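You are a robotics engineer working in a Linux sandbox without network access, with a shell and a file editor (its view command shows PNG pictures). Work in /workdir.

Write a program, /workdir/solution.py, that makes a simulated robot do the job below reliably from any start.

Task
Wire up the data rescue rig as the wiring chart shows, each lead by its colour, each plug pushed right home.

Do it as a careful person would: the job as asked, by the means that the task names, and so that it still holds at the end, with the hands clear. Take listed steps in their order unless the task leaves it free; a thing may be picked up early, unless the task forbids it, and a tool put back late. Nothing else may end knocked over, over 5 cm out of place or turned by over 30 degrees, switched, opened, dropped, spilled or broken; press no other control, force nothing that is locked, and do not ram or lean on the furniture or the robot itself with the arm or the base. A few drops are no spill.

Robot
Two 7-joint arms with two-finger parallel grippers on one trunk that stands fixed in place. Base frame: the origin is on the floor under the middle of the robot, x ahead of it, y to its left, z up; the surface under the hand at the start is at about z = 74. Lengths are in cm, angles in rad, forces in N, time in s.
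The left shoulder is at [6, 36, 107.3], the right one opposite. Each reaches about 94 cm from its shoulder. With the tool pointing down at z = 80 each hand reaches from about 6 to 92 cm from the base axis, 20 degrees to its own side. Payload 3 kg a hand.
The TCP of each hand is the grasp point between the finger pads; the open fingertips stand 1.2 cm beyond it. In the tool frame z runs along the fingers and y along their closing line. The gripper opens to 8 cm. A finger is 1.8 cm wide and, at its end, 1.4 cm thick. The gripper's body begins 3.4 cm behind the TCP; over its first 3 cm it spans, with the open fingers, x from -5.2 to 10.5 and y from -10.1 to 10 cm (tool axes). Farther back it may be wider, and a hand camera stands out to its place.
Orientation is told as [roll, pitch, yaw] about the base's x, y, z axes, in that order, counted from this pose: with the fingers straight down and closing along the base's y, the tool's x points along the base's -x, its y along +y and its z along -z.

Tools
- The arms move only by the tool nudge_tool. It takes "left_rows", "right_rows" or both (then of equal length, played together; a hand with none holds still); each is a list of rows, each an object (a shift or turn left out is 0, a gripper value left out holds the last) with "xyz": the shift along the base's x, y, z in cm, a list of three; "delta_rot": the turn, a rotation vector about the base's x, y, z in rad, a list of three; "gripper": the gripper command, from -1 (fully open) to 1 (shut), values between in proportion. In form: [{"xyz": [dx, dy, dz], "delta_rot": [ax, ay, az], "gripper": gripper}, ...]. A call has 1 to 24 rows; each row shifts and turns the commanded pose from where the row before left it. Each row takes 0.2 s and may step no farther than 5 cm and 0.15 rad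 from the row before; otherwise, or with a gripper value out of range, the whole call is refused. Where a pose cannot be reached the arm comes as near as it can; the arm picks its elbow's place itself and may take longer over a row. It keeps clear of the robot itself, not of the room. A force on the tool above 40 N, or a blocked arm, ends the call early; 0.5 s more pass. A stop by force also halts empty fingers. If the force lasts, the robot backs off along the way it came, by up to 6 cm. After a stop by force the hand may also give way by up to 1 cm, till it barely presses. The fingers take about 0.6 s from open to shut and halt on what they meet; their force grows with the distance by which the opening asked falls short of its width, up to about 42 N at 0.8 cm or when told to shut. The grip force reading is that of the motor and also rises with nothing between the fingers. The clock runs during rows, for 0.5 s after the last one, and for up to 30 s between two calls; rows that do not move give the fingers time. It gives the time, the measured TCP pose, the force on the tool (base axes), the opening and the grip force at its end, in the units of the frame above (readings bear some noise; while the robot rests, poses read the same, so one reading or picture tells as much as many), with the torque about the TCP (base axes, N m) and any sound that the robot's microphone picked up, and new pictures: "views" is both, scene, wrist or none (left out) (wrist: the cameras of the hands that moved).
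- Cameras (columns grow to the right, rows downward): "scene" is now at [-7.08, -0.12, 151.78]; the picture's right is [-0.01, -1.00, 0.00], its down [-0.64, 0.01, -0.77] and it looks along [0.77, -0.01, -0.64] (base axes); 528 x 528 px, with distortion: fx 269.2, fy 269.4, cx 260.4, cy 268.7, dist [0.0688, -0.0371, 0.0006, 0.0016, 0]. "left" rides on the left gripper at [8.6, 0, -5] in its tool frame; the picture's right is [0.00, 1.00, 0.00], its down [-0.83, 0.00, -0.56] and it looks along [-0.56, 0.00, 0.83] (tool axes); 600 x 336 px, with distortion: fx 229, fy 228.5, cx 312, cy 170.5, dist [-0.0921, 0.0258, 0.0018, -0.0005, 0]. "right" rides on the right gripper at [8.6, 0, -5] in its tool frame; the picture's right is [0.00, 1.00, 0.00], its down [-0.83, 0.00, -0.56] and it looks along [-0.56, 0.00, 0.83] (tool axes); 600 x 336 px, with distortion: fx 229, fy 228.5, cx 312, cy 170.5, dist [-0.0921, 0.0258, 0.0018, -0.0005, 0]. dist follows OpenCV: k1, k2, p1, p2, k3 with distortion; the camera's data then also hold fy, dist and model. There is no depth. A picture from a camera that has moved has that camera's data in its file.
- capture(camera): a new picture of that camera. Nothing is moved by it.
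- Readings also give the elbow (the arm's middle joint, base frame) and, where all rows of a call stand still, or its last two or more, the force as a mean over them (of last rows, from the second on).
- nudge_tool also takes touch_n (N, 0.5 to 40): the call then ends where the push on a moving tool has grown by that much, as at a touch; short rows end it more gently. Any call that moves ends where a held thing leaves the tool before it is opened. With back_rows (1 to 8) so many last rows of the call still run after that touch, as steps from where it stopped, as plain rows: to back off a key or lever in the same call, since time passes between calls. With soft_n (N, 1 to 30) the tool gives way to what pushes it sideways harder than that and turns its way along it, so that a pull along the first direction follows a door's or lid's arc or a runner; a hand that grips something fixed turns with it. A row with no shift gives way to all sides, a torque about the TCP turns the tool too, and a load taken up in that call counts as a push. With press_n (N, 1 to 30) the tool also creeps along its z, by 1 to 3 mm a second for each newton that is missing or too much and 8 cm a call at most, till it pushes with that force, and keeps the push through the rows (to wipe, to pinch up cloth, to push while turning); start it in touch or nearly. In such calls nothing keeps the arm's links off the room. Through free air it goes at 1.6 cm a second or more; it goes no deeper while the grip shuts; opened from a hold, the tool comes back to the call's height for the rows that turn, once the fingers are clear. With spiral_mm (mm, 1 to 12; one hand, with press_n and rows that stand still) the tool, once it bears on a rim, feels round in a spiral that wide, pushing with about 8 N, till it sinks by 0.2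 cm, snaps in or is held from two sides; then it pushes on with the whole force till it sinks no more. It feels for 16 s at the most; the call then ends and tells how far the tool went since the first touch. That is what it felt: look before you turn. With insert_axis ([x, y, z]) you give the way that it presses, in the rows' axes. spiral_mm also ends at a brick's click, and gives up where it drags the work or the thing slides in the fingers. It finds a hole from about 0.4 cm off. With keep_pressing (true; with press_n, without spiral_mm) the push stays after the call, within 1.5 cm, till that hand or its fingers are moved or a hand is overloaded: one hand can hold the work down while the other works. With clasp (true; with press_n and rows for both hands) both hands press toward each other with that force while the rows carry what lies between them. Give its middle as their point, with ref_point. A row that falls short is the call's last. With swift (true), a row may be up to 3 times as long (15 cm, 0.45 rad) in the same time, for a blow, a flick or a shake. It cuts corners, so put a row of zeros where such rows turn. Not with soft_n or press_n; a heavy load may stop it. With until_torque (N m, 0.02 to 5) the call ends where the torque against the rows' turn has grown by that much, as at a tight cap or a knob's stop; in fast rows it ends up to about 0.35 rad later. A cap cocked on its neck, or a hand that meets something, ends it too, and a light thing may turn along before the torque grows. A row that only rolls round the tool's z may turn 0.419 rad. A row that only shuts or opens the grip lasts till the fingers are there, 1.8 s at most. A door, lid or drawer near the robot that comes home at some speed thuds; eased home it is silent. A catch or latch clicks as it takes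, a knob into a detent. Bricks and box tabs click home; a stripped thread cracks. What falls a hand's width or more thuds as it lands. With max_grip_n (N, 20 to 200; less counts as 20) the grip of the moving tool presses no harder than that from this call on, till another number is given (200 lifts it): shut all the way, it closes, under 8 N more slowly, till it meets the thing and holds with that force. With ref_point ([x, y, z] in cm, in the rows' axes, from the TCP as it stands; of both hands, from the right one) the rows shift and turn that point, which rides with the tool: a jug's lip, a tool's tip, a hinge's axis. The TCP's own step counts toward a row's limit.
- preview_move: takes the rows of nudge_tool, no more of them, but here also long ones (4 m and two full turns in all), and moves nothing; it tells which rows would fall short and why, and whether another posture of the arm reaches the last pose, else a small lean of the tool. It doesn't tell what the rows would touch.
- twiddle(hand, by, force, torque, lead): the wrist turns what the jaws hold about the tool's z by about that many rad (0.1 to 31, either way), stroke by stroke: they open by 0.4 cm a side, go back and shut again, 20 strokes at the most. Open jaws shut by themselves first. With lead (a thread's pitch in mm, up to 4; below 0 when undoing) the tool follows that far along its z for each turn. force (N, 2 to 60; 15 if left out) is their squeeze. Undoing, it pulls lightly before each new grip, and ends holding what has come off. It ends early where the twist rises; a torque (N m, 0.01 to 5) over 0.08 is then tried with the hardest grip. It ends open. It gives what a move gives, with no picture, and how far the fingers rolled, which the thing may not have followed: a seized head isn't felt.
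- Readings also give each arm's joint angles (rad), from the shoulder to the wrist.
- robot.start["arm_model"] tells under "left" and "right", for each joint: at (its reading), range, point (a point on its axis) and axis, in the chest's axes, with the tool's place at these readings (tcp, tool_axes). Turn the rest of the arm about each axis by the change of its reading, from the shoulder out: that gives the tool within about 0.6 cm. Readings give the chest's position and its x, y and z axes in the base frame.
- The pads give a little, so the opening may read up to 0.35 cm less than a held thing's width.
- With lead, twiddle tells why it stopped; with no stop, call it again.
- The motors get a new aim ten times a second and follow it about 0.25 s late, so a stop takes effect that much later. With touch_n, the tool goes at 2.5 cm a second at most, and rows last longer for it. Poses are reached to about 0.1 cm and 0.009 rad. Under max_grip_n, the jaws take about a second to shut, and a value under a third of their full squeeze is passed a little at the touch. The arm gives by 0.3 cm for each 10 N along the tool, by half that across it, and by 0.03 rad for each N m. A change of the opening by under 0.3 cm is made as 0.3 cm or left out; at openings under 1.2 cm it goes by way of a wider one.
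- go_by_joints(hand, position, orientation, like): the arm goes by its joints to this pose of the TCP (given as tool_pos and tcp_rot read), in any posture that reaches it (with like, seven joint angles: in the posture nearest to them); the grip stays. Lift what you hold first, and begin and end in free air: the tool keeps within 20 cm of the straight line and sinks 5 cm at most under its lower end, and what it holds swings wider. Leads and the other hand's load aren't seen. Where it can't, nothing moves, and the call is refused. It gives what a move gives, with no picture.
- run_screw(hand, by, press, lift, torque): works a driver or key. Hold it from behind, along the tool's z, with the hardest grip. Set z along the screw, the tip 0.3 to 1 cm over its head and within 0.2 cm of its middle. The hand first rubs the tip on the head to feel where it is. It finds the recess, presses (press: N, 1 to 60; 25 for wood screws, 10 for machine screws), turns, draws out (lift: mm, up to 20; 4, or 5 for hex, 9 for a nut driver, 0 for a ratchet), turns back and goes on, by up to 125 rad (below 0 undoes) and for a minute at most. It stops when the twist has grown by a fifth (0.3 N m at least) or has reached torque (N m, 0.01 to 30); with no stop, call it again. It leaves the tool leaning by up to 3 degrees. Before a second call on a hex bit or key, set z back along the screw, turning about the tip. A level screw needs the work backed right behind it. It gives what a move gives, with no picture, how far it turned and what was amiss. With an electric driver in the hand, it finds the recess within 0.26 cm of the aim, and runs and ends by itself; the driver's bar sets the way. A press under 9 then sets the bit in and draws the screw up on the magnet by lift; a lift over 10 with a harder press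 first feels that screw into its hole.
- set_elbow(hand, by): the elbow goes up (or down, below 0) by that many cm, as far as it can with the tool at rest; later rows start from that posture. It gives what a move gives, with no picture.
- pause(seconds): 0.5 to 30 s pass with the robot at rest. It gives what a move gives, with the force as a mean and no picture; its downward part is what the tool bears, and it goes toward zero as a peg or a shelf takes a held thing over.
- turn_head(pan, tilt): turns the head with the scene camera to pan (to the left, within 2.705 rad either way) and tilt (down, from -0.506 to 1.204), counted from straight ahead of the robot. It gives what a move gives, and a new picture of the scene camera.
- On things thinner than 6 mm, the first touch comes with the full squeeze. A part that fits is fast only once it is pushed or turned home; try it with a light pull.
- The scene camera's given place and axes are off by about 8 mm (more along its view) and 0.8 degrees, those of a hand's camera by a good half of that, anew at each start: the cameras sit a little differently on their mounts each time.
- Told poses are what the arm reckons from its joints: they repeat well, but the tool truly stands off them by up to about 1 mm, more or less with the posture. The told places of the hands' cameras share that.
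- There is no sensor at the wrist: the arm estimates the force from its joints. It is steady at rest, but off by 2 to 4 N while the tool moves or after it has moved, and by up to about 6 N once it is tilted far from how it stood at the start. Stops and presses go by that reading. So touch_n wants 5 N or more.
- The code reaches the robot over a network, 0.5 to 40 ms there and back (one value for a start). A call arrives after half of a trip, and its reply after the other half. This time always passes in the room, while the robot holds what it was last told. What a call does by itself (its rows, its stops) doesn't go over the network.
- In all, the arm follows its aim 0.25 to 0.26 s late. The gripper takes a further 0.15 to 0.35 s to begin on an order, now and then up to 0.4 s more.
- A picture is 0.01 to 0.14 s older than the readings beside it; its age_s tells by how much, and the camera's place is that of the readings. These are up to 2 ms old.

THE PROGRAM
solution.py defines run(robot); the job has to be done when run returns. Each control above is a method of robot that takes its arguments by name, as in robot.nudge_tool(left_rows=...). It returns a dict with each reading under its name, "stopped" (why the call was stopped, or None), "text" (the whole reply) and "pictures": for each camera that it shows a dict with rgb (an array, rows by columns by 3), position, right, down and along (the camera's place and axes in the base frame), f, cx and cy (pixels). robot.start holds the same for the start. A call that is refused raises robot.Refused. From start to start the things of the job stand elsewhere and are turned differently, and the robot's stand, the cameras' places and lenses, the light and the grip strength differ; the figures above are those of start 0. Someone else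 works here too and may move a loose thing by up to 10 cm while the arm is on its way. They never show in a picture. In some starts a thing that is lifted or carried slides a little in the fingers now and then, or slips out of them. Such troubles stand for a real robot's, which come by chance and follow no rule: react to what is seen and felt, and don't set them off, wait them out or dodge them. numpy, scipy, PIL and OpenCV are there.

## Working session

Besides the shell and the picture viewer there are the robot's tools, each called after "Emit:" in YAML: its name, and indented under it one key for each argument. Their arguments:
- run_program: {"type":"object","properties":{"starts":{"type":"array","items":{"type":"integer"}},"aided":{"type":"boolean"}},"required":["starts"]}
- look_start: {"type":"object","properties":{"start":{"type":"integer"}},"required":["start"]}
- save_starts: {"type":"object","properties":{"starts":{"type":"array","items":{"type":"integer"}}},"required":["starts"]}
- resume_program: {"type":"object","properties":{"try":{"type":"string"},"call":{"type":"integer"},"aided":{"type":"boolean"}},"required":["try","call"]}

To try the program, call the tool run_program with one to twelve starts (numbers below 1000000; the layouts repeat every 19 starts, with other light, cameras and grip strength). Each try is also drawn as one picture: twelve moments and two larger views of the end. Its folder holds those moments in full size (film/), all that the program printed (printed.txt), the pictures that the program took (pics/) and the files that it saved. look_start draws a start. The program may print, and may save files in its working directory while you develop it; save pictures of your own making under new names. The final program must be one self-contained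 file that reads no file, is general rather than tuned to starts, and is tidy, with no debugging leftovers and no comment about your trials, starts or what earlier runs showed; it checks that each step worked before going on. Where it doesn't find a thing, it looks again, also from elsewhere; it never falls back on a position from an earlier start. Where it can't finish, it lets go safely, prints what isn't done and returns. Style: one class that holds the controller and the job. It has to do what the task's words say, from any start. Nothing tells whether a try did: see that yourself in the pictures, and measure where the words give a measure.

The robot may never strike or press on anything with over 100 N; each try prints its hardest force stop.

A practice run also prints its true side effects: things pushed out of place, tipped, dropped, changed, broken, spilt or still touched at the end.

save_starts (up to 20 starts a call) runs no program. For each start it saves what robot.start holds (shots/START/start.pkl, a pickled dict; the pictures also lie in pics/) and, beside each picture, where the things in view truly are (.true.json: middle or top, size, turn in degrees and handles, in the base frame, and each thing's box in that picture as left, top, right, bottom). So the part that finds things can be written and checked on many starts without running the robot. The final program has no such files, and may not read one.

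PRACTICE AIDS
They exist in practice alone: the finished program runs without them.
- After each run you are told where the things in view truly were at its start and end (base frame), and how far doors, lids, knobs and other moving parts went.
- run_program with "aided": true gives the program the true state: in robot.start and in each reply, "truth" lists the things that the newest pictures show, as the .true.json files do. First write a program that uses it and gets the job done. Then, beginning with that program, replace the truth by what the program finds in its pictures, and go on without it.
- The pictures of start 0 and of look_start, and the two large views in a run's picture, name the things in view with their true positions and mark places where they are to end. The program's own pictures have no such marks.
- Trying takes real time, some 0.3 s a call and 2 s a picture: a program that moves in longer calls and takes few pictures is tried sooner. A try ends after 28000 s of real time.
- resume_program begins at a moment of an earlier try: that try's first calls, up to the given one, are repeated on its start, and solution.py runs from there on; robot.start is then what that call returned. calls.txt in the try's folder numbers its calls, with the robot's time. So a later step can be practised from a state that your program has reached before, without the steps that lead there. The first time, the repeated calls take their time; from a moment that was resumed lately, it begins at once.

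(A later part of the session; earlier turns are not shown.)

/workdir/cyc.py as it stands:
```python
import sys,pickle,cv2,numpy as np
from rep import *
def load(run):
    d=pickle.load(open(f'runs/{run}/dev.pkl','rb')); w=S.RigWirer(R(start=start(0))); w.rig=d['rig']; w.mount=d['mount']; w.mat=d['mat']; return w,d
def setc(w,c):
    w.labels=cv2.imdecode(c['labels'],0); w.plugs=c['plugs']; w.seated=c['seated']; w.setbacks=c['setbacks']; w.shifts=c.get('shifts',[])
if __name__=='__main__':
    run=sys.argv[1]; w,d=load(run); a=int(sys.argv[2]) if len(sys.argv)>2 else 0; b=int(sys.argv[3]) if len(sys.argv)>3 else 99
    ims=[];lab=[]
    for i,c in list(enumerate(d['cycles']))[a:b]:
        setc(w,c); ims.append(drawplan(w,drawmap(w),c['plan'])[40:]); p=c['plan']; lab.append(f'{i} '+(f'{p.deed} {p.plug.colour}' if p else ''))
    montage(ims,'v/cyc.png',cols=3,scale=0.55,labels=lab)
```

Emit:
run_program:
  starts: [1056,1057,1058,1059,1060,1061,1062,1063,1064,1065,1066,1067]

```text
start 1056: the program ran to its end; ended at 805 s after 539 calls; force stops 0; side effects: none; picture: runs/069_start1056/film.png
truly, at the start (base frame, cm): red lead middle [48.4, -1.6, 74.3]; red plug middle [47.8, 20.4, 74.6], turned 2.0 degrees; red plug middle [48.9, -23.6, 74.6], turned -178.0 degrees; yellow lead middle [52.2, 8.0, 74.3]; yellow plug middle [52.3, 33.6, 74.6], turned 0.0 degrees; yellow plug middle [52.3, -17.5, 74.6], turned -180.0 degrees; blue lead middle [61.1, -3.6, 74.2]; blue plug middle [63.4, 18.3, 74.5], turned -6.0 degrees; blue plug middle [58.9, -25.5, 74.5], turned 174.0 degrees; green lead middle [64.2, -15.3, 74.3]; green plug middle [63.2, 6.9, 74.6], turned 2.0 degrees; green plug middle [65.2, -37.5, 74.6], turned -178.0 degrees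; screen cleaner middle [58.3, 49.7, 79.6], turned -90.0 degrees; cleaning pen middle [64.9, 49.7, 80.3], turned -90.0 degrees; soft brush middle [55.0, 56.3, 79.9], turned -90.0 degrees; swab tube middle [61.6, 56.3, 79.7], turned -90.0 degrees
truly, at the end (base frame, cm): red lead middle [56.2, 21.2, 75.4]; red plug middle [67.2, 30.3, 77.2], turned -90.0 degrees; red plug middle [67.2, 12.7, 77.1], turned -90.0 degrees; yellow lead middle [55.3, 8.8, 75.5]; yellow plug middle [67.2, 22.7, 77.2], turned -90.0 degrees; yellow plug middle [67.2, -2.8, 77.2], turned -90.0 degrees; blue lead middle [56.3, -2.3, 75.6]; blue plug middle [67.2, 6.3, 77.2], turned -90.0 degrees; blue plug middle [67.2, -7.6, 77.2], turned -90.0 degrees; green lead middle [56.4, -24.2, 75.6]; green plug middle [67.4, -17.2, 77.2], turned -90.0 degrees; green plug middle [67.4, -26.1, 77.2], turned -90.0 degrees; soft brush middle [55.0, 56.3, 79.9], turned -90.0 degrees; screen cleaner middle [58.3, 49.7, 79.6], turned -90.0 degrees; swab tube middle [61.6, 56.3, 79.7], turned -90.0 degrees; cleaning pen middle [64.9, 49.7, 80.3], turned -90.0 degrees
Setback: the yellow plug is not alone in the fingers
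Setback: the green plug has turned in the fingers
All eight plugs are home.

start 1057: the program ran to its end; ended at 680 s after 450 calls; force stops 0; side effects: none; picture: runs/069_start1057/film.png
truly, at the start (base frame, cm): red lead middle [53.7, 27.1, 74.4]; red plug middle [56.3, 48.9, 74.6], turned -2.0 degrees; red plug middle [47.2, 6.4, 74.6], turned 156.0 degrees; yellow lead middle [54.4, 19.9, 74.3]; yellow plug middle [48.9, 44.8, 74.6], turned 13.0 degrees; yellow plug middle [59.7, -5.0, 74.6], turned -176.0 degrees; blue lead middle [57.0, 10.4, 74.4]; blue plug middle [56.9, 32.0, 74.5], turned 12.0 degrees; blue plug middle [54.4, -11.3, 74.5], turned 176.0 degrees; green lead middle [55.3, 4.6, 74.4]; green plug middle [59.6, 25.8, 74.6], turned -3.0 degrees; green plug middle [50.4, -16.4, 74.6], turned -177.0 degrees; cleaning pen middle [59.9, 59.7, 80.3], turned -90.0 degrees; screen cleaner middle [53.3, 59.7, 79.6], turned -90.0 degrees; wiring chart middle [85.1, -0.7, 87.3], turned -88.0 degrees
truly, at the end (base frame, cm): red lead middle [51.7, 30.7, 75.6]; red plug middle [62.2, 40.3, 77.2], turned -90.0 degrees; red plug middle [62.2, 22.7, 77.2], turned -90.0 degrees; yellow lead middle [50.9, 20.6, 75.4]; yellow plug middle [62.2, 32.7, 77.2], turned -90.0 degrees; yellow plug middle [62.2, 7.2, 77.2], turned -90.0 degrees; blue lead middle [51.0, 8.8, 75.6]; blue plug middle [62.2, 16.3, 77.2], turned -90.0 degrees; blue plug middle [62.2, 2.4, 77.2], turned -90.0 degrees; green lead middle [50.8, -11.5, 75.5]; green plug middle [62.4, -7.2, 77.2], turned -90.0 degrees; green plug middle [62.4, -16.1, 77.2], turned -90.0 degrees; soft brush middle [50.0, 66.3, 79.9], turned -90.0 degrees; screen cleaner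 middle [53.3, 59.7, 79.6], turned -90.0 degrees; swab tube middle [56.6, 66.3, 79.7], turned -90.0 degrees; cleaning pen middle [59.9, 59.7, 80.3], turned -90.0 degrees
All eight plugs are home.

start 1058: the program ran to its end; ended at 730 s after 480 calls; force stops 0; side effects: none; picture: runs/069_start1058/film.png
truly, at the start (base frame, cm): red lead middle [56.2, -1.9, 74.3]; red plug middle [61.2, 19.6, 74.6], turned -12.0 degrees; red plug middle [51.7, -23.4, 74.6], turned 168.0 degrees; yellow lead middle [65.3, 2.9, 74.3]; yellow plug middle [66.3, 28.4, 74.6], turned -2.0 degrees; yellow plug middle [64.5, -22.6, 74.6], turned 178.0 degrees; blue lead middle [55.8, -24.3, 74.2]; blue plug middle [57.5, -2.4, 74.5], turned -6.0 degrees; blue plug middle [54.6, -46.2, 74.5], turned 177.0 degrees; green lead middle [61.6, -13.3, 74.3]; green plug middle [61.0, 8.9, 74.6], turned 2.0 degrees; green plug middle [62.2, -35.5, 74.6], turned -178.0 degrees; lithium cell middle [61.5, -64.7, 75.3], turned -90.0 degrees; lithium cell middle [66.7, -64.7, 75.3], turned 90.0 degrees; screen cleaner middle [58.3, 39.7, 79.6], turned -90.0 degrees; lithium cell middle [71.9, -64.7, 75.3], turned -90.0 degrees
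truly, at the end (base frame, cm): red lead middle [56.2, 11.7, 75.5]; red plug middle [67.2, 20.3, 77.2], turned -90.0 degrees; red plug middle [67.2, 2.7, 77.2], turned -90.0 degrees; yellow lead middle [56.6, -2.9, 75.4]; yellow plug middle [67.2, 12.7, 77.2], turned 96.0 degrees; yellow plug middle [67.2, -12.8, 77.2], turned -90.0 degrees; blue lead middle [56.1, -11.5, 75.6]; blue plug middle [67.2, -3.7, 77.2], turned -90.0 degrees; blue plug middle [67.2, -17.6, 77.2], turned -90.0 degrees; green lead middle [55.8, -32.6, 75.5]; green plug middle [67.4, -27.2, 77.2], turned -90.0 degrees; green plug middle [67.4, -36.1, 77.2], turned -90.0 degrees; soft brush middle [55.0, 46.3, 79.9], turned -90.0 degrees; swab tube middle [61.6, 46.3, 79.7], turned -90.0 degrees; screen cleaner middle [58.3, 39.7, 79.6], turned -90.0 degrees; lithium cell middle [61.5, -64.7, 75.3], turned -90.0 degrees
Setback: the right hand did not get down to its place
Setback: the right hand did not get down to its place
All eight plugs are home.

start 1059: the program ran to its end; ended at 687 s after 453 calls; force stops 0; side effects: none; picture: runs/069_start1059/film.png
truly, at the start (base frame, cm): red lead middle [48.2, 15.4, 74.3]; red plug middle [46.1, 37.3, 74.6], turned 6.0 degrees; red plug middle [50.5, -6.5, 74.6], turned -171.0 degrees; yellow lead middle [51.0, -4.2, 74.3]; yellow plug middle [50.6, 21.2, 74.6], turned 0.0 degrees; yellow plug middle [51.0, -29.7, 74.6], turned -180.0 degrees; blue lead middle [55.4, -2.3, 74.2]; blue plug middle [56.6, 19.6, 74.5], turned -3.0 degrees; blue plug middle [54.3, -24.3, 74.5], turned 177.0 degrees; green lead middle [59.5, -14.0, 74.3]; green plug middle [58.3, 8.1, 74.6], turned 3.0 degrees; green plug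 middle [60.8, -36.2, 74.6], turned -177.0 degrees; lithium cell middle [61.7, -54.7, 75.3], turned 90.0 degrees; lithium cell middle [56.5, -54.7, 75.3], turned -90.0 degrees; lithium cell middle [66.9, -54.7, 75.3], turned -90.0 degrees; cleaning pen middle [59.9, 49.7, 80.3], turned -90.0 degrees
truly, at the end (base frame, cm): red lead middle [51.2, 21.7, 75.5]; red plug middle [62.2, 30.3, 77.2], turned -90.0 degrees; red plug middle [62.2, 12.7, 77.2], turned -90.0 degrees; yellow lead middle [50.9, 8.0, 75.5]; yellow plug middle [62.2, 22.7, 77.2], turned -87.0 degrees; yellow plug middle [62.2, -2.8, 77.2], turned -90.0 degrees; blue lead middle [51.2, -2.1, 75.5]; blue plug middle [62.2, 6.3, 77.2], turned -90.0 degrees; blue plug middle [62.2, -7.6, 77.2], turned -90.0 degrees; green lead middle [51.9, -25.0, 75.8]; green plug middle [62.4, -17.2, 77.2], turned -90.0 degrees; green plug middle [62.4, -26.1, 77.2], turned -90.0 degrees; soft brush middle [50.0, 56.3, 79.9], turned -90.0 degrees; screen cleaner middle [53.3, 49.7, 79.6], turned -90.0 degrees; swab tube middle [56.6, 56.3, 79.7], turned -90.0 degrees; cleaning pen middle [59.9, 49.7, 80.3], turned -90.0 degrees
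All eight plugs are home.

start 1060: the program ran to its end; ended at 734 s after 487 calls; force stops 0; side effects: none; picture: runs/069_start1060/film.png
truly, at the start (base frame, cm): red lead middle [45.2, 12.2, 74.3]; red plug middle [44.8, 34.2, 74.6], turned 1.0 degrees; red plug middle [45.6, -9.8, 74.6], turned -179.0 degrees; yellow lead middle [55.5, -7.1, 74.5]; yellow plug middle [49.4, 16.6, 74.6], turned -3.0 degrees; yellow plug middle [59.0, -31.1, 74.6], turned 168.0 degrees; blue lead middle [55.4, 0.5, 74.2]; blue plug middle [56.6, 22.5, 74.5], turned -3.0 degrees; blue plug middle [54.6, -21.4, 74.5], turned -179.0 degrees; green lead middle [61.0, -21.2, 74.3]; green plug middle [57.4, 0.7, 74.6], turned 6.0 degrees; green plug middle [65.6, -42.9, 74.6], turned -167.0 degrees; cleaning pen middle [59.9, 49.7, 80.3], turned -90.0 degrees; wiring chart middle [86.8, -4.7, 87.3], turned -86.0 degrees; screen cleaner middle [53.3, 49.7, 79.6], turned -90.0 degrees
truly, at the end (base frame, cm): red lead middle [51.2, 21.4, 75.6]; red plug middle [62.2, 30.3, 77.2], turned -90.0 degrees; red plug middle [62.2, 12.7, 77.2], turned -90.0 degrees; yellow lead middle [50.3, 9.9, 75.4]; yellow plug middle [62.2, 22.7, 77.2], turned -90.0 degrees; yellow plug middle [62.2, -2.8, 77.2], turned -90.0 degrees; blue lead middle [51.1, -1.9, 75.5]; blue plug middle [62.2, 6.3, 77.2], turned -90.0 degrees; blue plug middle [62.2, -7.6, 77.2], turned -90.0 degrees; green lead middle [51.4, -24.2, 75.5]; green plug middle [62.4, -17.2, 77.2], turned -90.0 degrees; green plug middle [62.4, -26.1, 77.2], turned -90.0 degrees; soft brush middle [50.0, 56.3, 79.9], turned -90.0 degrees; screen cleaner middle [53.3, 49.7, 79.6], turned -90.0 degrees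; swab tube middle [56.6, 56.3, 79.7], turned -90.0 degrees; cleaning pen middle [59.9, 49.7, 80.3], turned -90.0 degrees
All eight plugs are home.

start 1061: the program ran to its end; ended at 670 s after 448 calls; force stops 1, the hardest at 40 N; side effects: none; picture: runs/069_start1061/film.png
truly, at the start (base frame, cm): red lead middle [48.3, 25.8, 74.3]; red plug middle [45.8, 47.7, 74.6], turned 7.0 degrees; red plug middle [50.8, 4.0, 74.6], turned -172.0 degrees; yellow lead middle [51.9, 17.0, 74.3]; yellow plug middle [56.2, 42.1, 74.6], turned -10.0 degrees; yellow plug middle [47.6, -8.2, 74.6], turned 170.0 degrees; blue lead middle [60.0, 9.5, 74.2]; blue plug middle [60.1, 31.5, 74.5], turned 0.0 degrees; blue plug middle [60.0, -12.5, 74.5], turned 180.0 degrees; green lead middle [56.7, 0.5, 74.3]; green plug middle [62.2, 22.0, 74.7], turned -15.0 degrees; green plug middle [52.6, -21.3, 74.6], turned 170.0 degrees; screen cleaner middle [53.3, 59.7, 79.6], turned -90.0 degrees; cleaning pen middle [59.9, 59.7, 80.3], turned -90.0 degrees; soft brush middle [50.0, 66.3, 79.9], turned -90.0 degrees
truly, at the end (base frame, cm): red lead middle [51.4, 33.3, 75.9]; red plug middle [62.2, 40.3, 77.2], turned -90.0 degrees; red plug middle [62.2, 22.7, 77.3], turned 179.0 degrees; yellow lead middle [50.8, 18.8, 75.5]; yellow plug middle [62.2, 32.7, 77.2], turned -91.0 degrees; yellow plug middle [62.2, 7.2, 77.2], turned -90.0 degrees; blue lead middle [52.0, 6.7, 75.7]; blue plug middle [62.2, 16.3, 77.2], turned -90.0 degrees; blue plug middle [62.2, 2.4, 77.2], turned -90.0 degrees; green lead middle [51.6, -14.5, 75.5]; green plug middle [62.4, -7.2, 77.2], turned -90.0 degrees; green plug middle [62.4, -16.1, 77.2], turned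 -90.0 degrees; soft brush middle [50.0, 66.3, 79.9], turned -90.0 degrees; screen cleaner middle [53.3, 59.7, 79.6], turned -90.0 degrees; swab tube middle [56.6, 66.3, 79.7], turned -90.0 degrees; cleaning pen middle [59.9, 59.7, 80.3], turned -90.0 degrees
Setback: stopped in row 2 (right hand): the force on the tool passed its limit at 40 N (the readings are from after the stop); the commanded pose is now the measured one
All eight plugs are home.

start 1062: the program ran to its end; ended at 623 s after 417 calls; force stops 0; side effects: none; picture: runs/069_start1062/film.png
truly, at the start (base frame, cm): red lead middle [46.0, 13.0, 74.3]; red plug middle [46.4, 35.0, 74.6], turned -1.0 degrees; red plug middle [45.6, -9.0, 74.6], turned 179.0 degrees; yellow lead middle [55.7, 15.3, 74.3]; yellow plug middle [61.2, 40.2, 74.6], turned -12.0 degrees; yellow plug middle [50.3, -9.7, 74.6], turned 168.0 degrees; blue lead middle [49.9, -2.0, 74.2]; blue plug middle [54.3, 19.6, 74.5], turned -11.0 degrees; blue plug middle [45.6, -23.5, 74.5], turned 169.0 degrees; green lead middle [60.8, -5.6, 74.3]; green plug middle [61.1, 16.6, 74.6], turned -1.0 degrees; green plug middle [60.4, -27.8, 74.6], turned 179.0 degrees; cleaning pen middle [59.9, 49.7, 80.3], turned -90.0 degrees; screen cleaner middle [53.3, 49.7, 79.6], turned -90.0 degrees; swab tube middle [56.6, 56.3, 79.7], turned -90.0 degrees; air blower middle [63.2, 56.3, 80.5], turned -90.0 degrees
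truly, at the end (base frame, cm): red lead middle [51.2, 22.0, 75.5]; red plug middle [62.2, 30.3, 77.2], turned -90.0 degrees; red plug middle [62.2, 12.7, 77.2], turned -90.0 degrees; yellow lead middle [54.8, 13.9, 75.6]; yellow plug middle [62.2, 22.7, 77.2], turned -90.0 degrees; yellow plug middle [62.2, -2.8, 77.2], turned 97.0 degrees; blue lead middle [51.1, -1.4, 75.6]; blue plug middle [62.2, 6.3, 77.2], turned -90.0 degrees; blue plug middle [62.2, -7.6, 77.2], turned -90.0 degrees; green lead middle [51.4, -24.2, 75.5]; green plug middle [62.4, -17.2, 77.2], turned -90.0 degrees; green plug middle [62.4, -26.1, 77.2], turned -90.0 degrees; soft brush middle [50.0, 56.3, 79.9], turned -90.0 degrees; screen cleaner middle [53.3, 49.7, 79.6], turned -90.0 degrees; swab tube middle [56.6, 56.3, 79.7], turned -90.0 degrees; cleaning pen middle [59.9, 49.7, 80.3], turned -90.0 degrees
All eight plugs are home.

start 1063: the program ran to its end; ended at 822 s after 524 calls; force stops 0; side effects: none; picture: runs/069_start1063/film.png
truly, at the start (base frame, cm): red lead middle [54.3, 17.2, 74.3]; red plug middle [55.7, 38.3, 74.6], turned 8.0 degrees; red plug middle [42.7, 1.0, 74.6], turned 118.0 degrees; yellow lead middle [60.8, 8.6, 74.3]; yellow plug middle [61.0, 34.1, 74.6], turned 1.0 degrees; yellow plug middle [62.0, -16.8, 74.6], turned -172.0 degrees; blue lead middle [49.2, 4.2, 74.2]; blue plug middle [54.9, 25.5, 74.5], turned -15.0 degrees; blue plug middle [43.7, -17.1, 74.5], turned 165.0 degrees; green lead middle [58.5, -5.8, 74.3]; green plug middle [54.3, 16.0, 74.7], turned 11.0 degrees; green plug middle [61.0, -27.8, 74.6], turned -179.0 degrees; lithium cell middle [56.5, -49.7, 75.3], turned -90.0 degrees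; lithium cell middle [61.7, -49.7, 75.3], turned 90.0 degrees; lithium cell middle [66.9, -49.7, 75.3], turned -90.0 degrees; cleaning pen middle [59.9, 54.7, 80.3], turned -90.0 degrees
truly, at the end (base frame, cm): red lead middle [51.9, 24.9, 75.3]; red plug middle [62.2, 35.3, 77.2], turned -90.0 degrees; red plug middle [62.2, 17.7, 77.2], turned -90.0 degrees; yellow lead middle [50.7, 16.5, 75.2]; yellow plug middle [62.2, 27.7, 77.2], turned -90.0 degrees; yellow plug middle [62.2, 2.2, 77.2], turned -90.0 degrees; blue lead middle [52.8, 6.9, 75.5]; blue plug middle [62.2, 11.3, 77.2], turned -90.0 degrees; blue plug middle [62.2, -2.5, 77.2], turned -90.0 degrees; green lead middle [51.3, -19.1, 75.5]; green plug middle [62.4, -12.1, 77.2], turned -90.0 degrees; green plug middle [62.4, -21.1, 77.2], turned -90.0 degrees; soft brush middle [50.0, 61.3, 79.9], turned -90.0 degrees; screen cleaner middle [53.3, 54.7, 79.6], turned -90.0 degrees; swab tube middle [56.6, 61.3, 79.7], turned -90.0 degrees; cleaning pen middle [59.9, 54.7, 80.3], turned -90.0 degrees
All eight plugs are home.

start 1064: the program ran to its end; ended at 657 s after 441 calls; force stops 0; side effects: none; picture: runs/069_start1064/film.png
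truly, at the start (base frame, cm): red lead middle [58.3, 14.7, 74.3]; red plug middle [57.6, 36.7, 74.6], turned 2.0 degrees; red plug middle [59.1, -7.3, 74.6], turned -178.0 degrees; yellow lead middle [47.4, 7.7, 74.3]; yellow plug middle [46.6, 33.2, 74.6], turned 2.0 degrees; yellow plug middle [48.3, -17.8, 74.6], turned -178.0 degrees; blue lead middle [53.2, -3.2, 74.2]; blue plug middle [53.5, 18.8, 74.5], turned -1.0 degrees; blue plug middle [53.0, -25.2, 74.5], turned 179.0 degrees; green lead middle [55.4, -16.5, 74.3]; green plug middle [55.1, 5.7, 74.6], turned 1.0 degrees; green plug middle [55.8, -38.7, 74.6], turned -179.0 degrees; screen cleaner middle [53.3, 49.7, 79.6], turned -90.0 degrees; cleaning pen middle [59.9, 49.7, 80.3], turned -90.0 degrees; soft brush middle [50.0, 56.3, 79.9], turned -90.0 degrees
truly, at the end (base frame, cm): red lead middle [51.7, 23.8, 75.8]; red plug middle [62.2, 30.3, 77.2], turned -90.0 degrees; red plug middle [62.2, 12.7, 77.2], turned 87.0 degrees; yellow lead middle [50.2, 10.0, 75.5]; yellow plug middle [62.2, 22.7, 77.2], turned -90.0 degrees; yellow plug middle [62.2, -2.8, 77.2], turned -90.0 degrees; blue lead middle [51.4, 1.2, 75.5]; blue plug middle [62.2, 6.3, 77.2], turned -90.0 degrees; blue plug middle [62.2, -7.6, 77.2], turned -90.0 degrees; green lead middle [50.9, -22.8, 75.5]; green plug middle [62.4, -17.1, 77.2], turned -90.0 degrees; green plug middle [62.4, -26.1, 77.2], turned -90.0 degrees; soft brush middle [50.0, 56.3, 79.9], turned -90.0 degrees; screen cleaner middle [53.3, 49.7, 79.6], turned -90.0 degrees; swab tube middle [56.6, 56.3, 79.7], turned -90.0 degrees; cleaning pen middle [59.9, 49.7, 80.3], turned -90.0 degrees
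All eight plugs are home.

start 1065: the program ran to its end; ended at 675 s after 446 calls; force stops 0; side effects: none; picture: runs/069_start1065/film.png
truly, at the start (base frame, cm): red lead middle [58.9, 4.9, 74.3]; red plug middle [59.6, 26.3, 74.6], turned -11.0 degrees; red plug middle [59.7, -16.6, 74.6], turned 171.0 degrees; yellow lead middle [53.4, 10.0, 74.3]; yellow plug middle [56.4, 35.3, 74.6], turned -7.0 degrees; yellow plug middle [50.5, -15.4, 74.6], turned 173.0 degrees; blue lead middle [65.4, 5.6, 74.2]; blue plug middle [65.4, 27.6, 74.5], turned 0.0 degrees; blue plug middle [65.4, -16.4, 74.5], turned 180.0 degrees; green lead middle [55.2, -7.1, 74.4]; green plug middle [61.4, 13.2, 74.7], turned -38.0 degrees; green plug middle [54.8, -29.0, 74.6], turned 172.0 degrees; cleaning pen middle [64.9, 49.7, 80.3], turned -90.0 degrees; screen cleaner middle [58.3, 49.7, 79.6], turned -90.0 degrees; swab tube middle [61.6, 56.3, 79.7], turned -90.0 degrees; soft brush middle [55.0, 56.3, 79.9], turned -90.0 degrees
truly, at the end (base frame, cm): red lead middle [57.0, 19.0, 75.4]; red plug middle [67.2, 30.3, 77.2], turned -90.0 degrees; red plug middle [67.2, 12.7, 77.2], turned -90.0 degrees; yellow lead middle [56.6, 6.4, 75.6]; yellow plug middle [67.2, 22.7, 77.2], turned -90.0 degrees; yellow plug middle [67.2, -2.8, 77.2], turned -90.0 degrees; blue lead middle [58.3, 2.5, 75.4]; blue plug middle [67.2, 6.3, 77.2], turned -90.0 degrees; blue plug middle [67.2, -7.6, 77.2], turned -90.0 degrees; green lead middle [56.8, -19.2, 75.5]; green plug middle [67.4, -17.2, 77.2], turned -90.0 degrees; green plug middle [67.4, -26.1, 77.2], turned -90.0 degrees; soft brush middle [55.0, 56.3, 79.9], turned -90.0 degrees; screen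 cleaner middle [58.3, 49.7, 79.6], turned -90.0 degrees; swab tube middle [61.6, 56.3, 79.7], turned -90.0 degrees; cleaning pen middle [64.9, 49.7, 80.3], turned -90.0 degrees
All eight plugs are home.

start 1066: the program ran to its end; ended at 795 s after 523 calls; force stops 0; side effects: none; picture: runs/069_start1066/film.png
truly, at the start (base frame, cm): red lead middle [49.1, 25.5, 74.3]; red plug middle [52.3, 47.3, 74.6], turned -9.0 degrees; red plug middle [45.8, 3.7, 74.6], turned 171.0 degrees; yellow lead middle [51.0, 7.3, 74.3]; yellow plug middle [52.7, 32.7, 74.6], turned -4.0 degrees; yellow plug middle [49.5, -18.2, 74.6], turned 176.0 degrees; blue lead middle [58.0, 8.0, 74.2]; blue plug middle [57.7, 30.0, 74.5], turned 1.0 degrees; blue plug middle [58.4, -14.0, 74.5], turned -179.0 degrees; green lead middle [55.0, -4.8, 74.3]; green plug middle [56.3, 17.4, 74.6], turned -3.0 degrees; green plug middle [53.8, -26.9, 74.6], turned 177.0 degrees; screen cleaner middle [53.3, 59.7, 79.6], turned -90.0 degrees; cleaning pen middle [59.9, 59.7, 80.3], turned -90.0 degrees; wiring chart middle [86.9, 4.6, 87.3], turned -95.0 degrees
truly, at the end (base frame, cm): red lead middle [51.2, 31.7, 75.5]; red plug middle [62.2, 40.3, 77.2], turned -90.0 degrees; red plug middle [62.2, 22.7, 77.2], turned -90.0 degrees; yellow lead middle [50.3, 19.7, 75.2]; yellow plug middle [62.2, 32.7, 77.2], turned -90.0 degrees; yellow plug middle [62.2, 7.2, 77.2], turned -90.0 degrees; blue lead middle [54.1, 14.8, 76.9]; blue plug middle [62.2, 16.3, 77.2], turned -90.0 degrees; blue plug middle [62.2, 2.4, 77.2], turned -90.0 degrees; green lead middle [51.3, -14.1, 75.5]; green plug middle [62.4, -7.2, 77.2], turned -90.0 degrees; green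 plug middle [62.4, -16.1, 77.2], turned -90.0 degrees; soft brush middle [50.0, 66.3, 79.9], turned -90.0 degrees; screen cleaner middle [53.3, 59.7, 79.6], turned -90.0 degrees; swab tube middle [56.6, 66.3, 79.7], turned -90.0 degrees; cleaning pen middle [59.9, 59.7, 80.3], turned -90.0 degrees
Setback: the right hand did not get down to its place
Setback: stopped in row 16 (left hand): the force on the tool changed by as much as was asked; the commanded pose now lies on the row's line, as far along as the tool got
All eight plugs are home.

start 1067: the program ran to its end; ended at 704 s after 455 calls; force stops 0; side effects: none; picture: runs/069_start1067/film.png
truly, at the start (base frame, cm): red lead middle [57.0, 13.9, 74.7]; red plug middle [56.9, 35.4, 74.6], turned -7.0 degrees; red plug middle [51.2, -5.5, 74.8], turned 140.0 degrees; yellow lead middle [46.4, -6.5, 74.3]; yellow plug middle [47.2, 19.0, 74.6], turned -2.0 degrees; yellow plug middle [45.7, -32.0, 74.6], turned 178.0 degrees; blue lead middle [50.9, 4.2, 74.2]; blue plug middle [52.5, 25.1, 74.5], turned -27.0 degrees; blue plug middle [52.8, -17.6, 74.5], turned 177.0 degrees; green lead middle [58.4, -4.0, 74.3]; green plug middle [58.3, 18.2, 74.6], turned 0.0 degrees; green plug middle [58.5, -26.2, 74.6], turned -180.0 degrees; cleaning pen middle [59.9, 49.7, 80.3], turned -90.0 degrees; screen cleaner middle [53.3, 49.7, 79.6], turned -90.0 degrees; swab tube middle [56.6, 56.3, 79.7], turned -90.0 degrees; air blower middle [63.2, 56.3, 80.5], turned -90.0 degrees
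truly, at the end (base frame, cm): red lead middle [51.4, 22.9, 75.5]; red plug middle [62.2, 30.3, 77.2], turned -90.0 degrees; red plug middle [62.2, 12.7, 77.2], turned -90.0 degrees; yellow lead middle [50.5, 9.5, 75.2]; yellow plug middle [62.2, 22.7, 77.2], turned -90.0 degrees; yellow plug middle [62.2, -2.8, 77.2], turned -90.0 degrees; blue lead middle [51.8, 2.3, 75.5]; blue plug middle [62.2, 6.3, 77.2], turned -90.0 degrees; blue plug middle [62.2, -7.6, 77.2], turned -90.0 degrees; green lead middle [51.0, -22.9, 75.6]; green plug middle [62.4, -17.2, 77.2], turned -90.0 degrees; green plug middle [62.4, -26.1, 77.2], turned -90.0 degrees; soft brush middle [50.0, 56.3, 79.9], turned -90.0 degrees; screen cleaner middle [53.3, 49.7, 79.6], turned -90.0 degrees; swab tube middle [56.6, 56.3, 79.7], turned -90.0 degrees; cleaning pen middle [59.9, 49.7, 80.3], turned -90.0 degrees
All eight plugs are home.
```

View /workdir/runs/069_start1066/film.png

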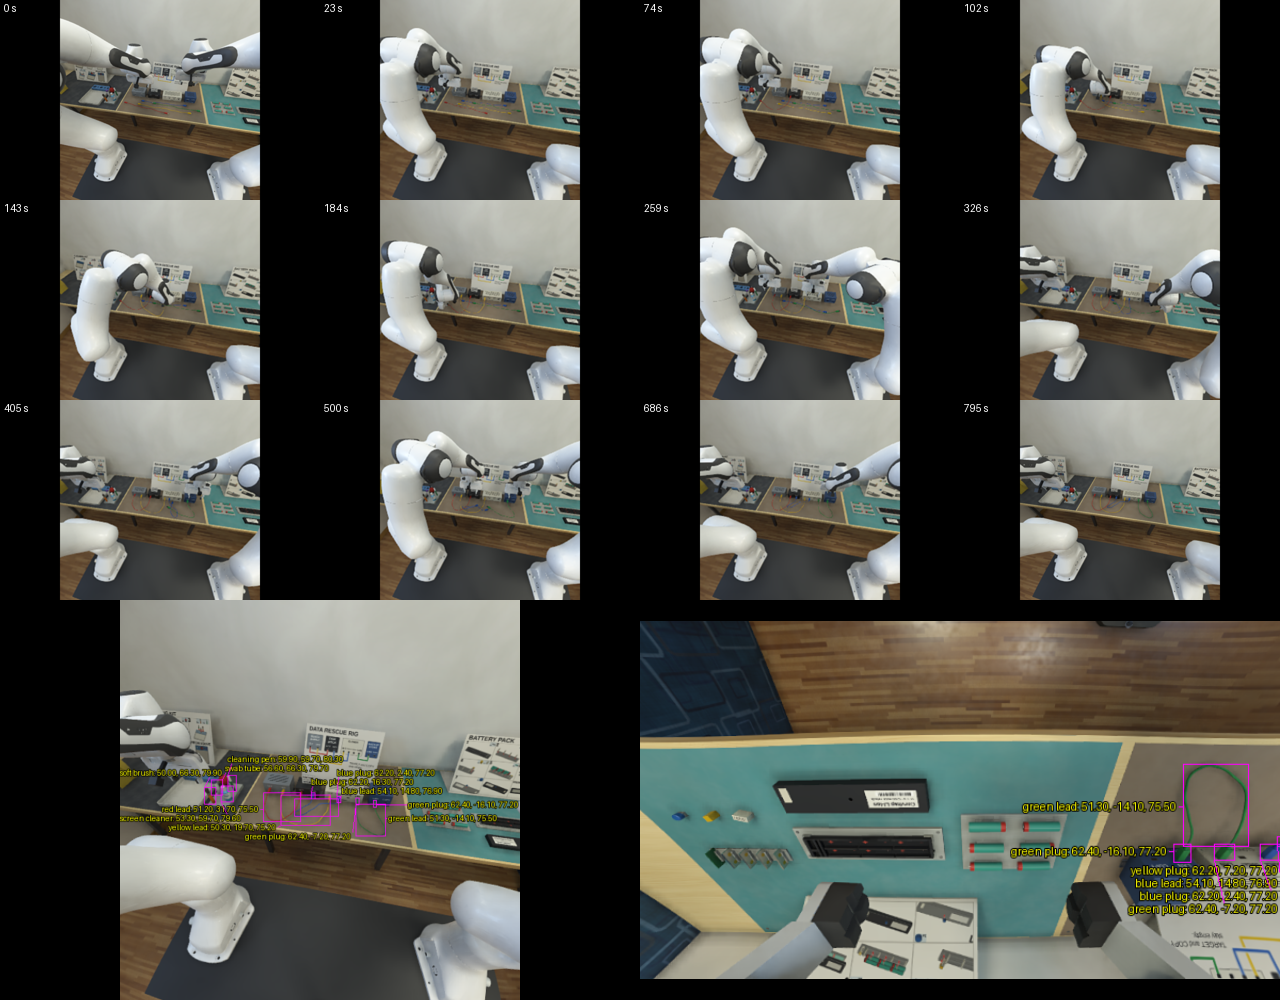

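View /workdir/runs/069_start1061/film.png

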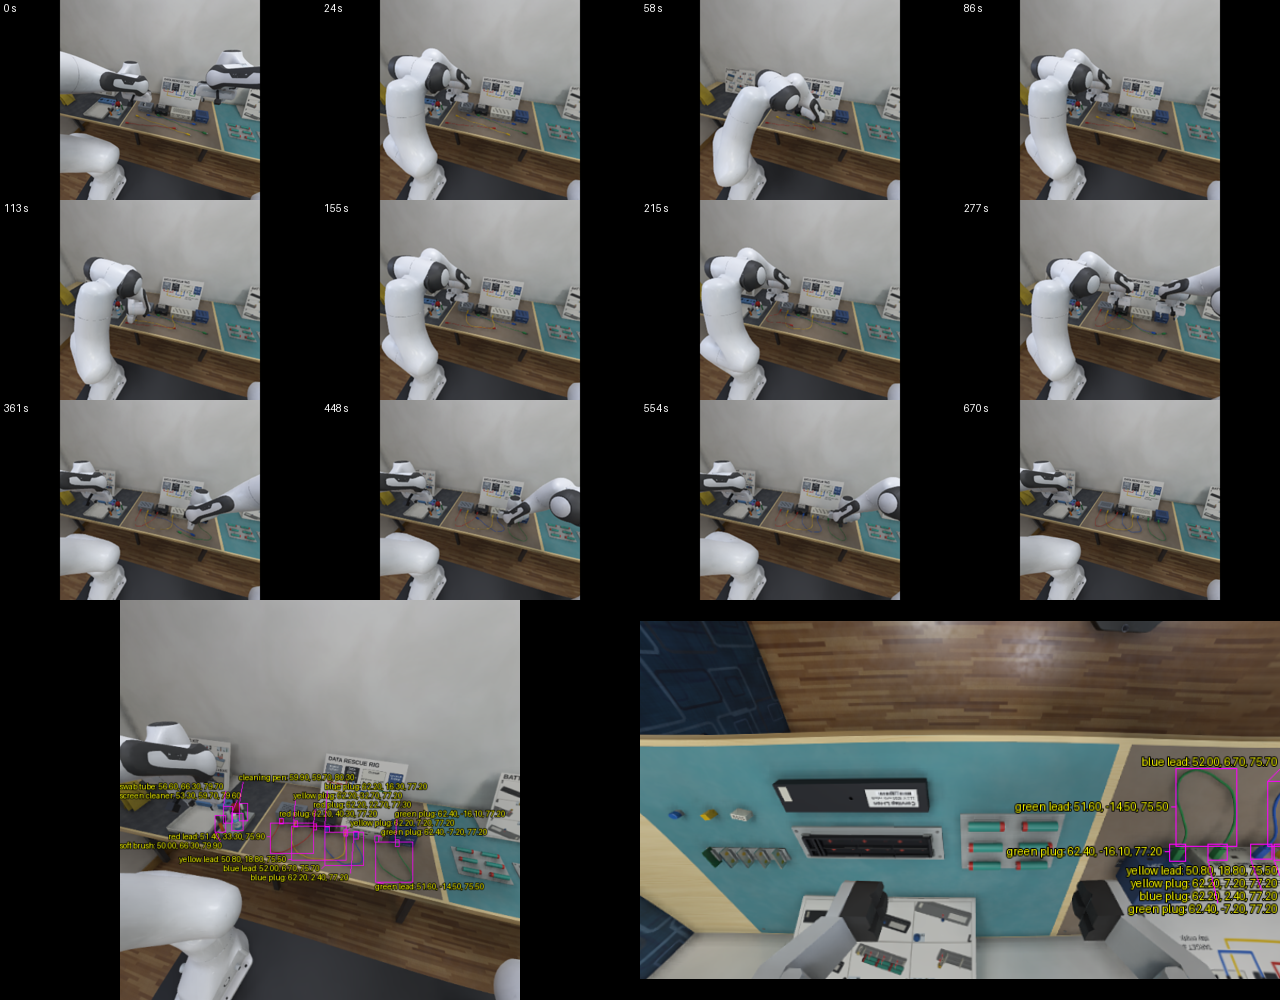

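```bash
cd /workdir; ls runs/069_start1061 | head; grep -n -i -B4 -A4 "limit\|stop" runs/069_start1061/calls.txt | cut -c1-220 | head -40
```

```text
calls.txt
film
film.png
pics
printed.txt
solution.py
```

```bash
cd /workdir; ls runs/069_start1066/pics/*.png | tail -5; cat t43.py; head -c 1500 runs/069_start1061/calls.txt; echo; grep -c . runs/069_start1061/calls.txt; ls runs/069_start1061/pics/*.png | xargs -n1 basename | tr '\n' ' '
```

```text
runs/069_start1066/pics/473_right.png
runs/069_start1066/pics/566_left.png
runs/069_start1066/pics/567_right.png
runs/069_start1066/pics/569_left.png
runs/069_start1066/pics/570_right.png
from cyc import *
ims=[];lab=[]
for a in sys.argv[1:]:
    run,ns=a.split(':'); w,d=load(run); F=pics(run)
    for n in map(int,ns.split(',')):
        f=[f for f in d['fits'] if f[0]==n][-1]; v=view(w,F[n])
        ims.append(outline(w,v,f[1],f[3],half=4.5,size=380)); lab.append('%s %d'%(run[4:],n))
montage(ims,'v/a.png',cols=4,scale=1,labels=lab)
1 1.2 s nudge_tool
2 2.7 s nudge_tool
3 2.8 s capture
4 2.8 s capture
5 5.7 s nudge_tool
6 5.8 s capture
7 5.8 s capture
8 7.7 s nudge_tool
9 7.8 s capture
10 7.8 s capture
11 9.8 s nudge_tool
12 9.8 s capture
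13 9.8 s capture
14 11.9 s nudge_tool
15 12.0 s capture
16 12.0 s capture
17 13.1 s nudge_tool
18 16.6 s nudge_tool
19 16.6 s capture
20 16.6 s capture
21 18.5 s nudge_tool
22 18.6 s capture
23 18.6 s capture
24 24.4 s nudge_tool
25 28.3 s nudge_tool
26 28.3 s capture
27 29.9 s nudge_tool
28 31.0 s nudge_tool
29 33.6 s nudge_tool
30 34.7 s nudge_tool
31 34.7 s capture
32 47.5 s nudge_tool
33 47.5 s capture
34 48.8 s nudge_tool
35 50.0 s nudge_tool
36 50.9 s nudge_tool
37 51.8 s nudge_tool
38 52.8 s nudge_tool
39 53.7 s nudge_tool
40 54.6 s nudge_tool
41 55.5 s nudge_tool
42 56.5 s nudge_tool
43 58.0 s nudge_tool
44 58.0 s capture
45 59.2 s nudge_tool
46 60.3 s nudge_tool
47 61.2 s nudge_tool
48 62.2 s nudge_tool
49 63.1 s nudge_tool
50 64.0 s nudge_tool
51 65.0 s nudge_tool
52 65.9 s nudge_tool
53 66.8 s nudge_tool
54 67.8 s nudge_tool
55 68.7 s nudge_tool
56 69.6 s nudge_tool
57 70.5 s nudge_tool
58 72.1 s nudge_tool
59 73.6 s nudge_tool
60 76.5 s nudge_tool
61 76.5 s capture
62 76.6 s capture
63 78.5 s nudge_tool
64 78.5 s capture
65 78.5 s capture
66 86.0 s nudge_tool
67 87.9 s nudge_tool
68 89.2 s nudge_tool
69 91.8 s nudge_tool
70 94.2 s nudge_tool
71 95.4 s nudge_tool
72 96.9 s nudge_tool
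73 99.6 s nudge_tool
74 99.7 s capture
75 99.7 s capture
76 101.6 s nudge_to
448
000_left.png 000_right.png 000_scene.png 003_left.png 004_right.png 007_left.png 008_right.png 010_left.png 011_right.png 013_left.png 014_right.png 017_left.png 018_right.png 021_left.png 022_right.png 025_left.png 026_right.png 030_left.png 036_left.png 039_left.png 052_left.png 072_left.png 073_right.png 075_left.png 076_right.png 088_left.png 089_right.png 091_left.png 092_right.png 096_left.png 102_left.png 105_left.png 124_left.png 125_right.png 127_left.png 128_right.png 132_left.png 138_left.png 144_left.png 163_left.png 164_right.png 166_left.png 167_right.png 171_left.png 176_left.png 179_left.png 197_left.png 198_right.png 200_left.png 201_right.png 211_left.png 212_right.png 215_left.png 216_right.png 219_right.png 224_right.png 230_right.png 250_left.png 251_right.png 253_left.png 254_right.png 267_left.png 268_right.png 270_left.png 271_right.png 274_left.png 280_left.png 285_left.png 303_left.png 304_right.png 306_left.png 307_right.png 311_right.png 316_right.png 319_right.png 339_left.png 340_right.png 342_left.png 343_right.png 353_left.png 354_right.png 356_left.png 357_right.png 361_left.png 366_left.png 369_left.png 388_left.png 389_right.png 391_left.png 392_right.png 487_left.png 488_right.png 490_left.png 491_right.png 
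```

```bash
cd /workdir; python - <<'E'
from PIL import Image
a=[Image.open(p).convert('RGB') for p in ['runs/069_start1066/pics/566_left.png','runs/069_start1066/pics/567_right.png','runs/069_start1066/pics/569_left.png','runs/069_start1066/pics/570_right.png','runs/069_start1061/pics/487_left.png','runs/069_start1061/pics/488_right.png','runs/069_start1061/pics/490_left.png','runs/069_start1061/pics/491_right.png']]
m=Image.new('RGB',(1200,336*4))
for i,im in enumerate(a): m.paste(im,((i%2)*600,(i//2)*336))
m.save('v/end.png')
E
awk '{printf "%s:%s%s ", $1,$2,substr($4,1,1)}' runs/069_start1061/calls.txt | cut -c1-6000
```

```text
1:1.2n 2:2.7n 3:2.8c 4:2.8c 5:5.7n 6:5.8c 7:5.8c 8:7.7n 9:7.8c 10:7.8c 11:9.8n 12:9.8c 13:9.8c 14:11.9n 15:12.0c 16:12.0c 17:13.1n 18:16.6n 19:16.6c 20:16.6c 21:18.5n 22:18.6c 23:18.6c 24:24.4n 25:28.3n 26:28.3c 27:29.9n 28:31.0n 29:33.6n 30:34.7n 31:34.7c 32:47.5n 33:47.5c 34:48.8n 35:50.0n 36:50.9n 37:51.8n 38:52.8n 39:53.7n 40:54.6n 41:55.5n 42:56.5n 43:58.0n 44:58.0c 45:59.2n 46:60.3n 47:61.2n 48:62.2n 49:63.1n 50:64.0n 51:65.0n 52:65.9n 53:66.8n 54:67.8n 55:68.7n 56:69.6n 57:70.5n 58:72.1n 59:73.6n 60:76.5n 61:76.5c 62:76.6c 63:78.5n 64:78.5c 65:78.5c 66:86.0n 67:87.9n 68:89.2n 69:91.8n 70:94.2n 71:95.4n 72:96.9n 73:99.6n 74:99.7c 75:99.7c 76:101.6n 77:101.6c 78:101.7c 79:106.8n 80:110.6n 81:110.6c 82:112.2n 83:113.4n 84:116.1n 85:117.2n 86:117.3c 87:127.3n 88:127.3c 89:128.7n 90:129.8n 91:130.8n 92:131.7n 93:132.6n 94:133.6n 95:134.5n 96:135.4n 97:136.3n 98:137.3n 99:138.2n 100:139.1n 101:140.1n 102:141.6n 103:143.2n 104:146.0n 105:146.1c 106:146.1c 107:148.0n 108:148.0c 109:148.1c 110:154.7n 111:158.6n 112:158.6c 113:160.3n 114:161.5n 115:164.2n 116:165.3n 117:165.3c 118:178.8n 119:184.2n 120:185.1n 121:188.2n 122:188.3c 123:189.7n 124:190.6n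 125:191.5n 126:192.5n 127:193.4n 128:194.3n 129:195.2n 130:196.2n 131:197.1n 132:198.1n 133:199.0n 134:199.9n 135:200.8n 136:202.4n 137:204.1n 138:206.9n 139:207.0c 140:207.0c 141:208.9n 142:208.9c 143:209.0c 144:215.1n 145:219.0n 146:219.0c 147:220.7n 148:221.9n 149:224.6n 150:225.7n 151:225.8c 152:234.9n 153:234.9c 154:236.3n 155:237.2n 156:238.1n 157:239.1n 158:240.0n 159:240.9n 160:241.9n 161:242.8n 162:243.7n 163:244.7n 164:245.6n 165:246.5n 166:247.4n 167:248.8n 168:250.3n 169:253.0n 170:253.1c 171:253.1c 172:255.0n 173:255.0c 174:255.1c 175:259.8n 176:261.9n 177:263.1n 178:265.6n 179:270.3n 180:271.2n 181:273.0n 182:275.2n 183:275.3c 184:275.3c 185:277.2n 186:277.2c 187:277.3c 188:281.7n 189:284.8n 190:284.8c 191:286.7n 192:287.8n 193:290.3n 194:291.5n 195:291.5c 196:306.2n 197:311.6n 198:312.5n 199:315.6n 200:315.6c 201:317.0n 202:318.3n 203:319.3n 204:320.2n 205:321.1n 206:322.0n 207:323.0n 208:323.9n 209:324.8n 210:325.8n 211:326.7n 212:327.6n 213:328.6n 214:329.5n 215:330.4n 216:332.6n 217:334.1n 218:336.2n 219:336.3c 220:336.3c 221:338.2n 222:338.2c 223:338.3c 224:343.1n 225:345.7n 226:347.0n 227:349.7n 228:350.8n 229:357.3n 230:358.4n 231:359.9n 232:361.4n 233:364.6n 234:364.6c 235:364.6c 236:366.5n 237:366.6c 238:366.6c 239:370.7n 240:375.0n 241:375.1c 242:377.5n 243:379.4n 244:382.1n 245:383.3n 246:383.3c 247:391.6n 248:397.0n 249:397.7n 250:400.7n 251:400.7c 252:402.1n 253:403.0n 254:403.9n 255:404.9n 256:405.8n 257:406.7n 258:407.7n 259:408.6n 260:409.5n 261:410.4n 262:411.4n 263:412.3n 264:413.2n 265:414.6n 266:416.1n 267:418.8n 268:418.9c 269:418.9c 270:420.8n 271:420.8c 272:420.9c 273:424.3n 274:427.6n 275:427.6c 276:429.2n 277:430.4n 278:432.9n 279:434.0n 280:434.1c 281:436.0n 282:445.2n 283:445.2c 284:446.6n 285:447.7n 286:448.6n 287:449.6n 288:450.5n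 289:451.4n 290:452.4n 291:453.3n 292:454.2n 293:455.1n 294:456.1n 295:457.0n 296:457.9n 297:458.9n 298:459.8n 299:461.3n 300:462.9n 301:465.8n 302:465.8c 303:465.8c 304:467.6n 305:467.6c 306:467.6c 307:473.1n 308:475.1n 309:476.4n 310:479.1n 311:482.9n 312:484.0n 313:485.5n 314:489.0n 315:489.0c 316:489.1c 317:490.9n 318:491.0c 319:491.0c 320:495.9n 321:499.0n 322:499.0c 323:500.7n 324:501.9n 325:504.6n 326:505.9n 327:505.9c 328:507.8n 329:516.5n 330:516.5c 331:517.9n 332:518.8n 333:519.8n 334:520.7n 335:521.6n 336:522.5n 337:523.5n 338:524.4n 339:525.3n 340:526.2n 341:527.2n 342:528.1n 343:529.0n 344:530.0n 345:531.5n 346:533.0n 347:535.8n 348:535.8c 349:535.9c 350:537.7n 351:537.8c 352:537.8c 353:541.9n 354:543.8n 355:545.0n 356:547.5n 357:548.6n 358:549.6n 359:550.5n 360:551.5n 361:552.4n 362:553.9n 363:555.5n 364:556.9n 365:558.5n 366:559.6n 367:562.3n 368:563.5n 369:564.4n 370:565.3n 371:566.2n 372:567.2n 373:568.7n 374:570.3n 375:573.4n 376:577.1n 377:578.2n 378:581.0n 379:582.1n 380:583.0n 381:584.0n 382:584.9n 383:585.8n 384:586.8n 385:588.3n 386:589.8n 387:590.6n 388:591.9n 389:593.0n 390:595.8n 391:596.7n 392:597.6n 393:598.5n 394:599.5n 395:600.4n 396:602.4n 397:603.9n 398:604.6n 399:606.1n 400:607.3n 401:610.0n 402:611.1n 403:612.0n 404:613.0n 405:613.9n 406:614.8n 407:616.4n 408:617.9n 409:618.6n 410:620.1n 411:621.3n 412:624.0n 413:625.1n 414:626.0n 415:627.0n 416:627.9n 417:628.8n 418:630.4n 419:631.9n 420:632.6n 421:634.2n 422:635.3n 423:638.0n 424:639.2n 425:640.1n 426:641.0n 427:642.0n 428:642.9n 429:644.4n 430:646.0n 431:646.7n 432:648.0n 433:649.1n 434:651.9n 435:653.2n 436:654.1n 437:655.1n 438:656.0n 439:656.9n 440:658.5n 441:660.0n 442:662.7n 443:662.8c 444:662.8c 445:664.7n 446:664.7c 447:664.8c 448:669.5n 
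```

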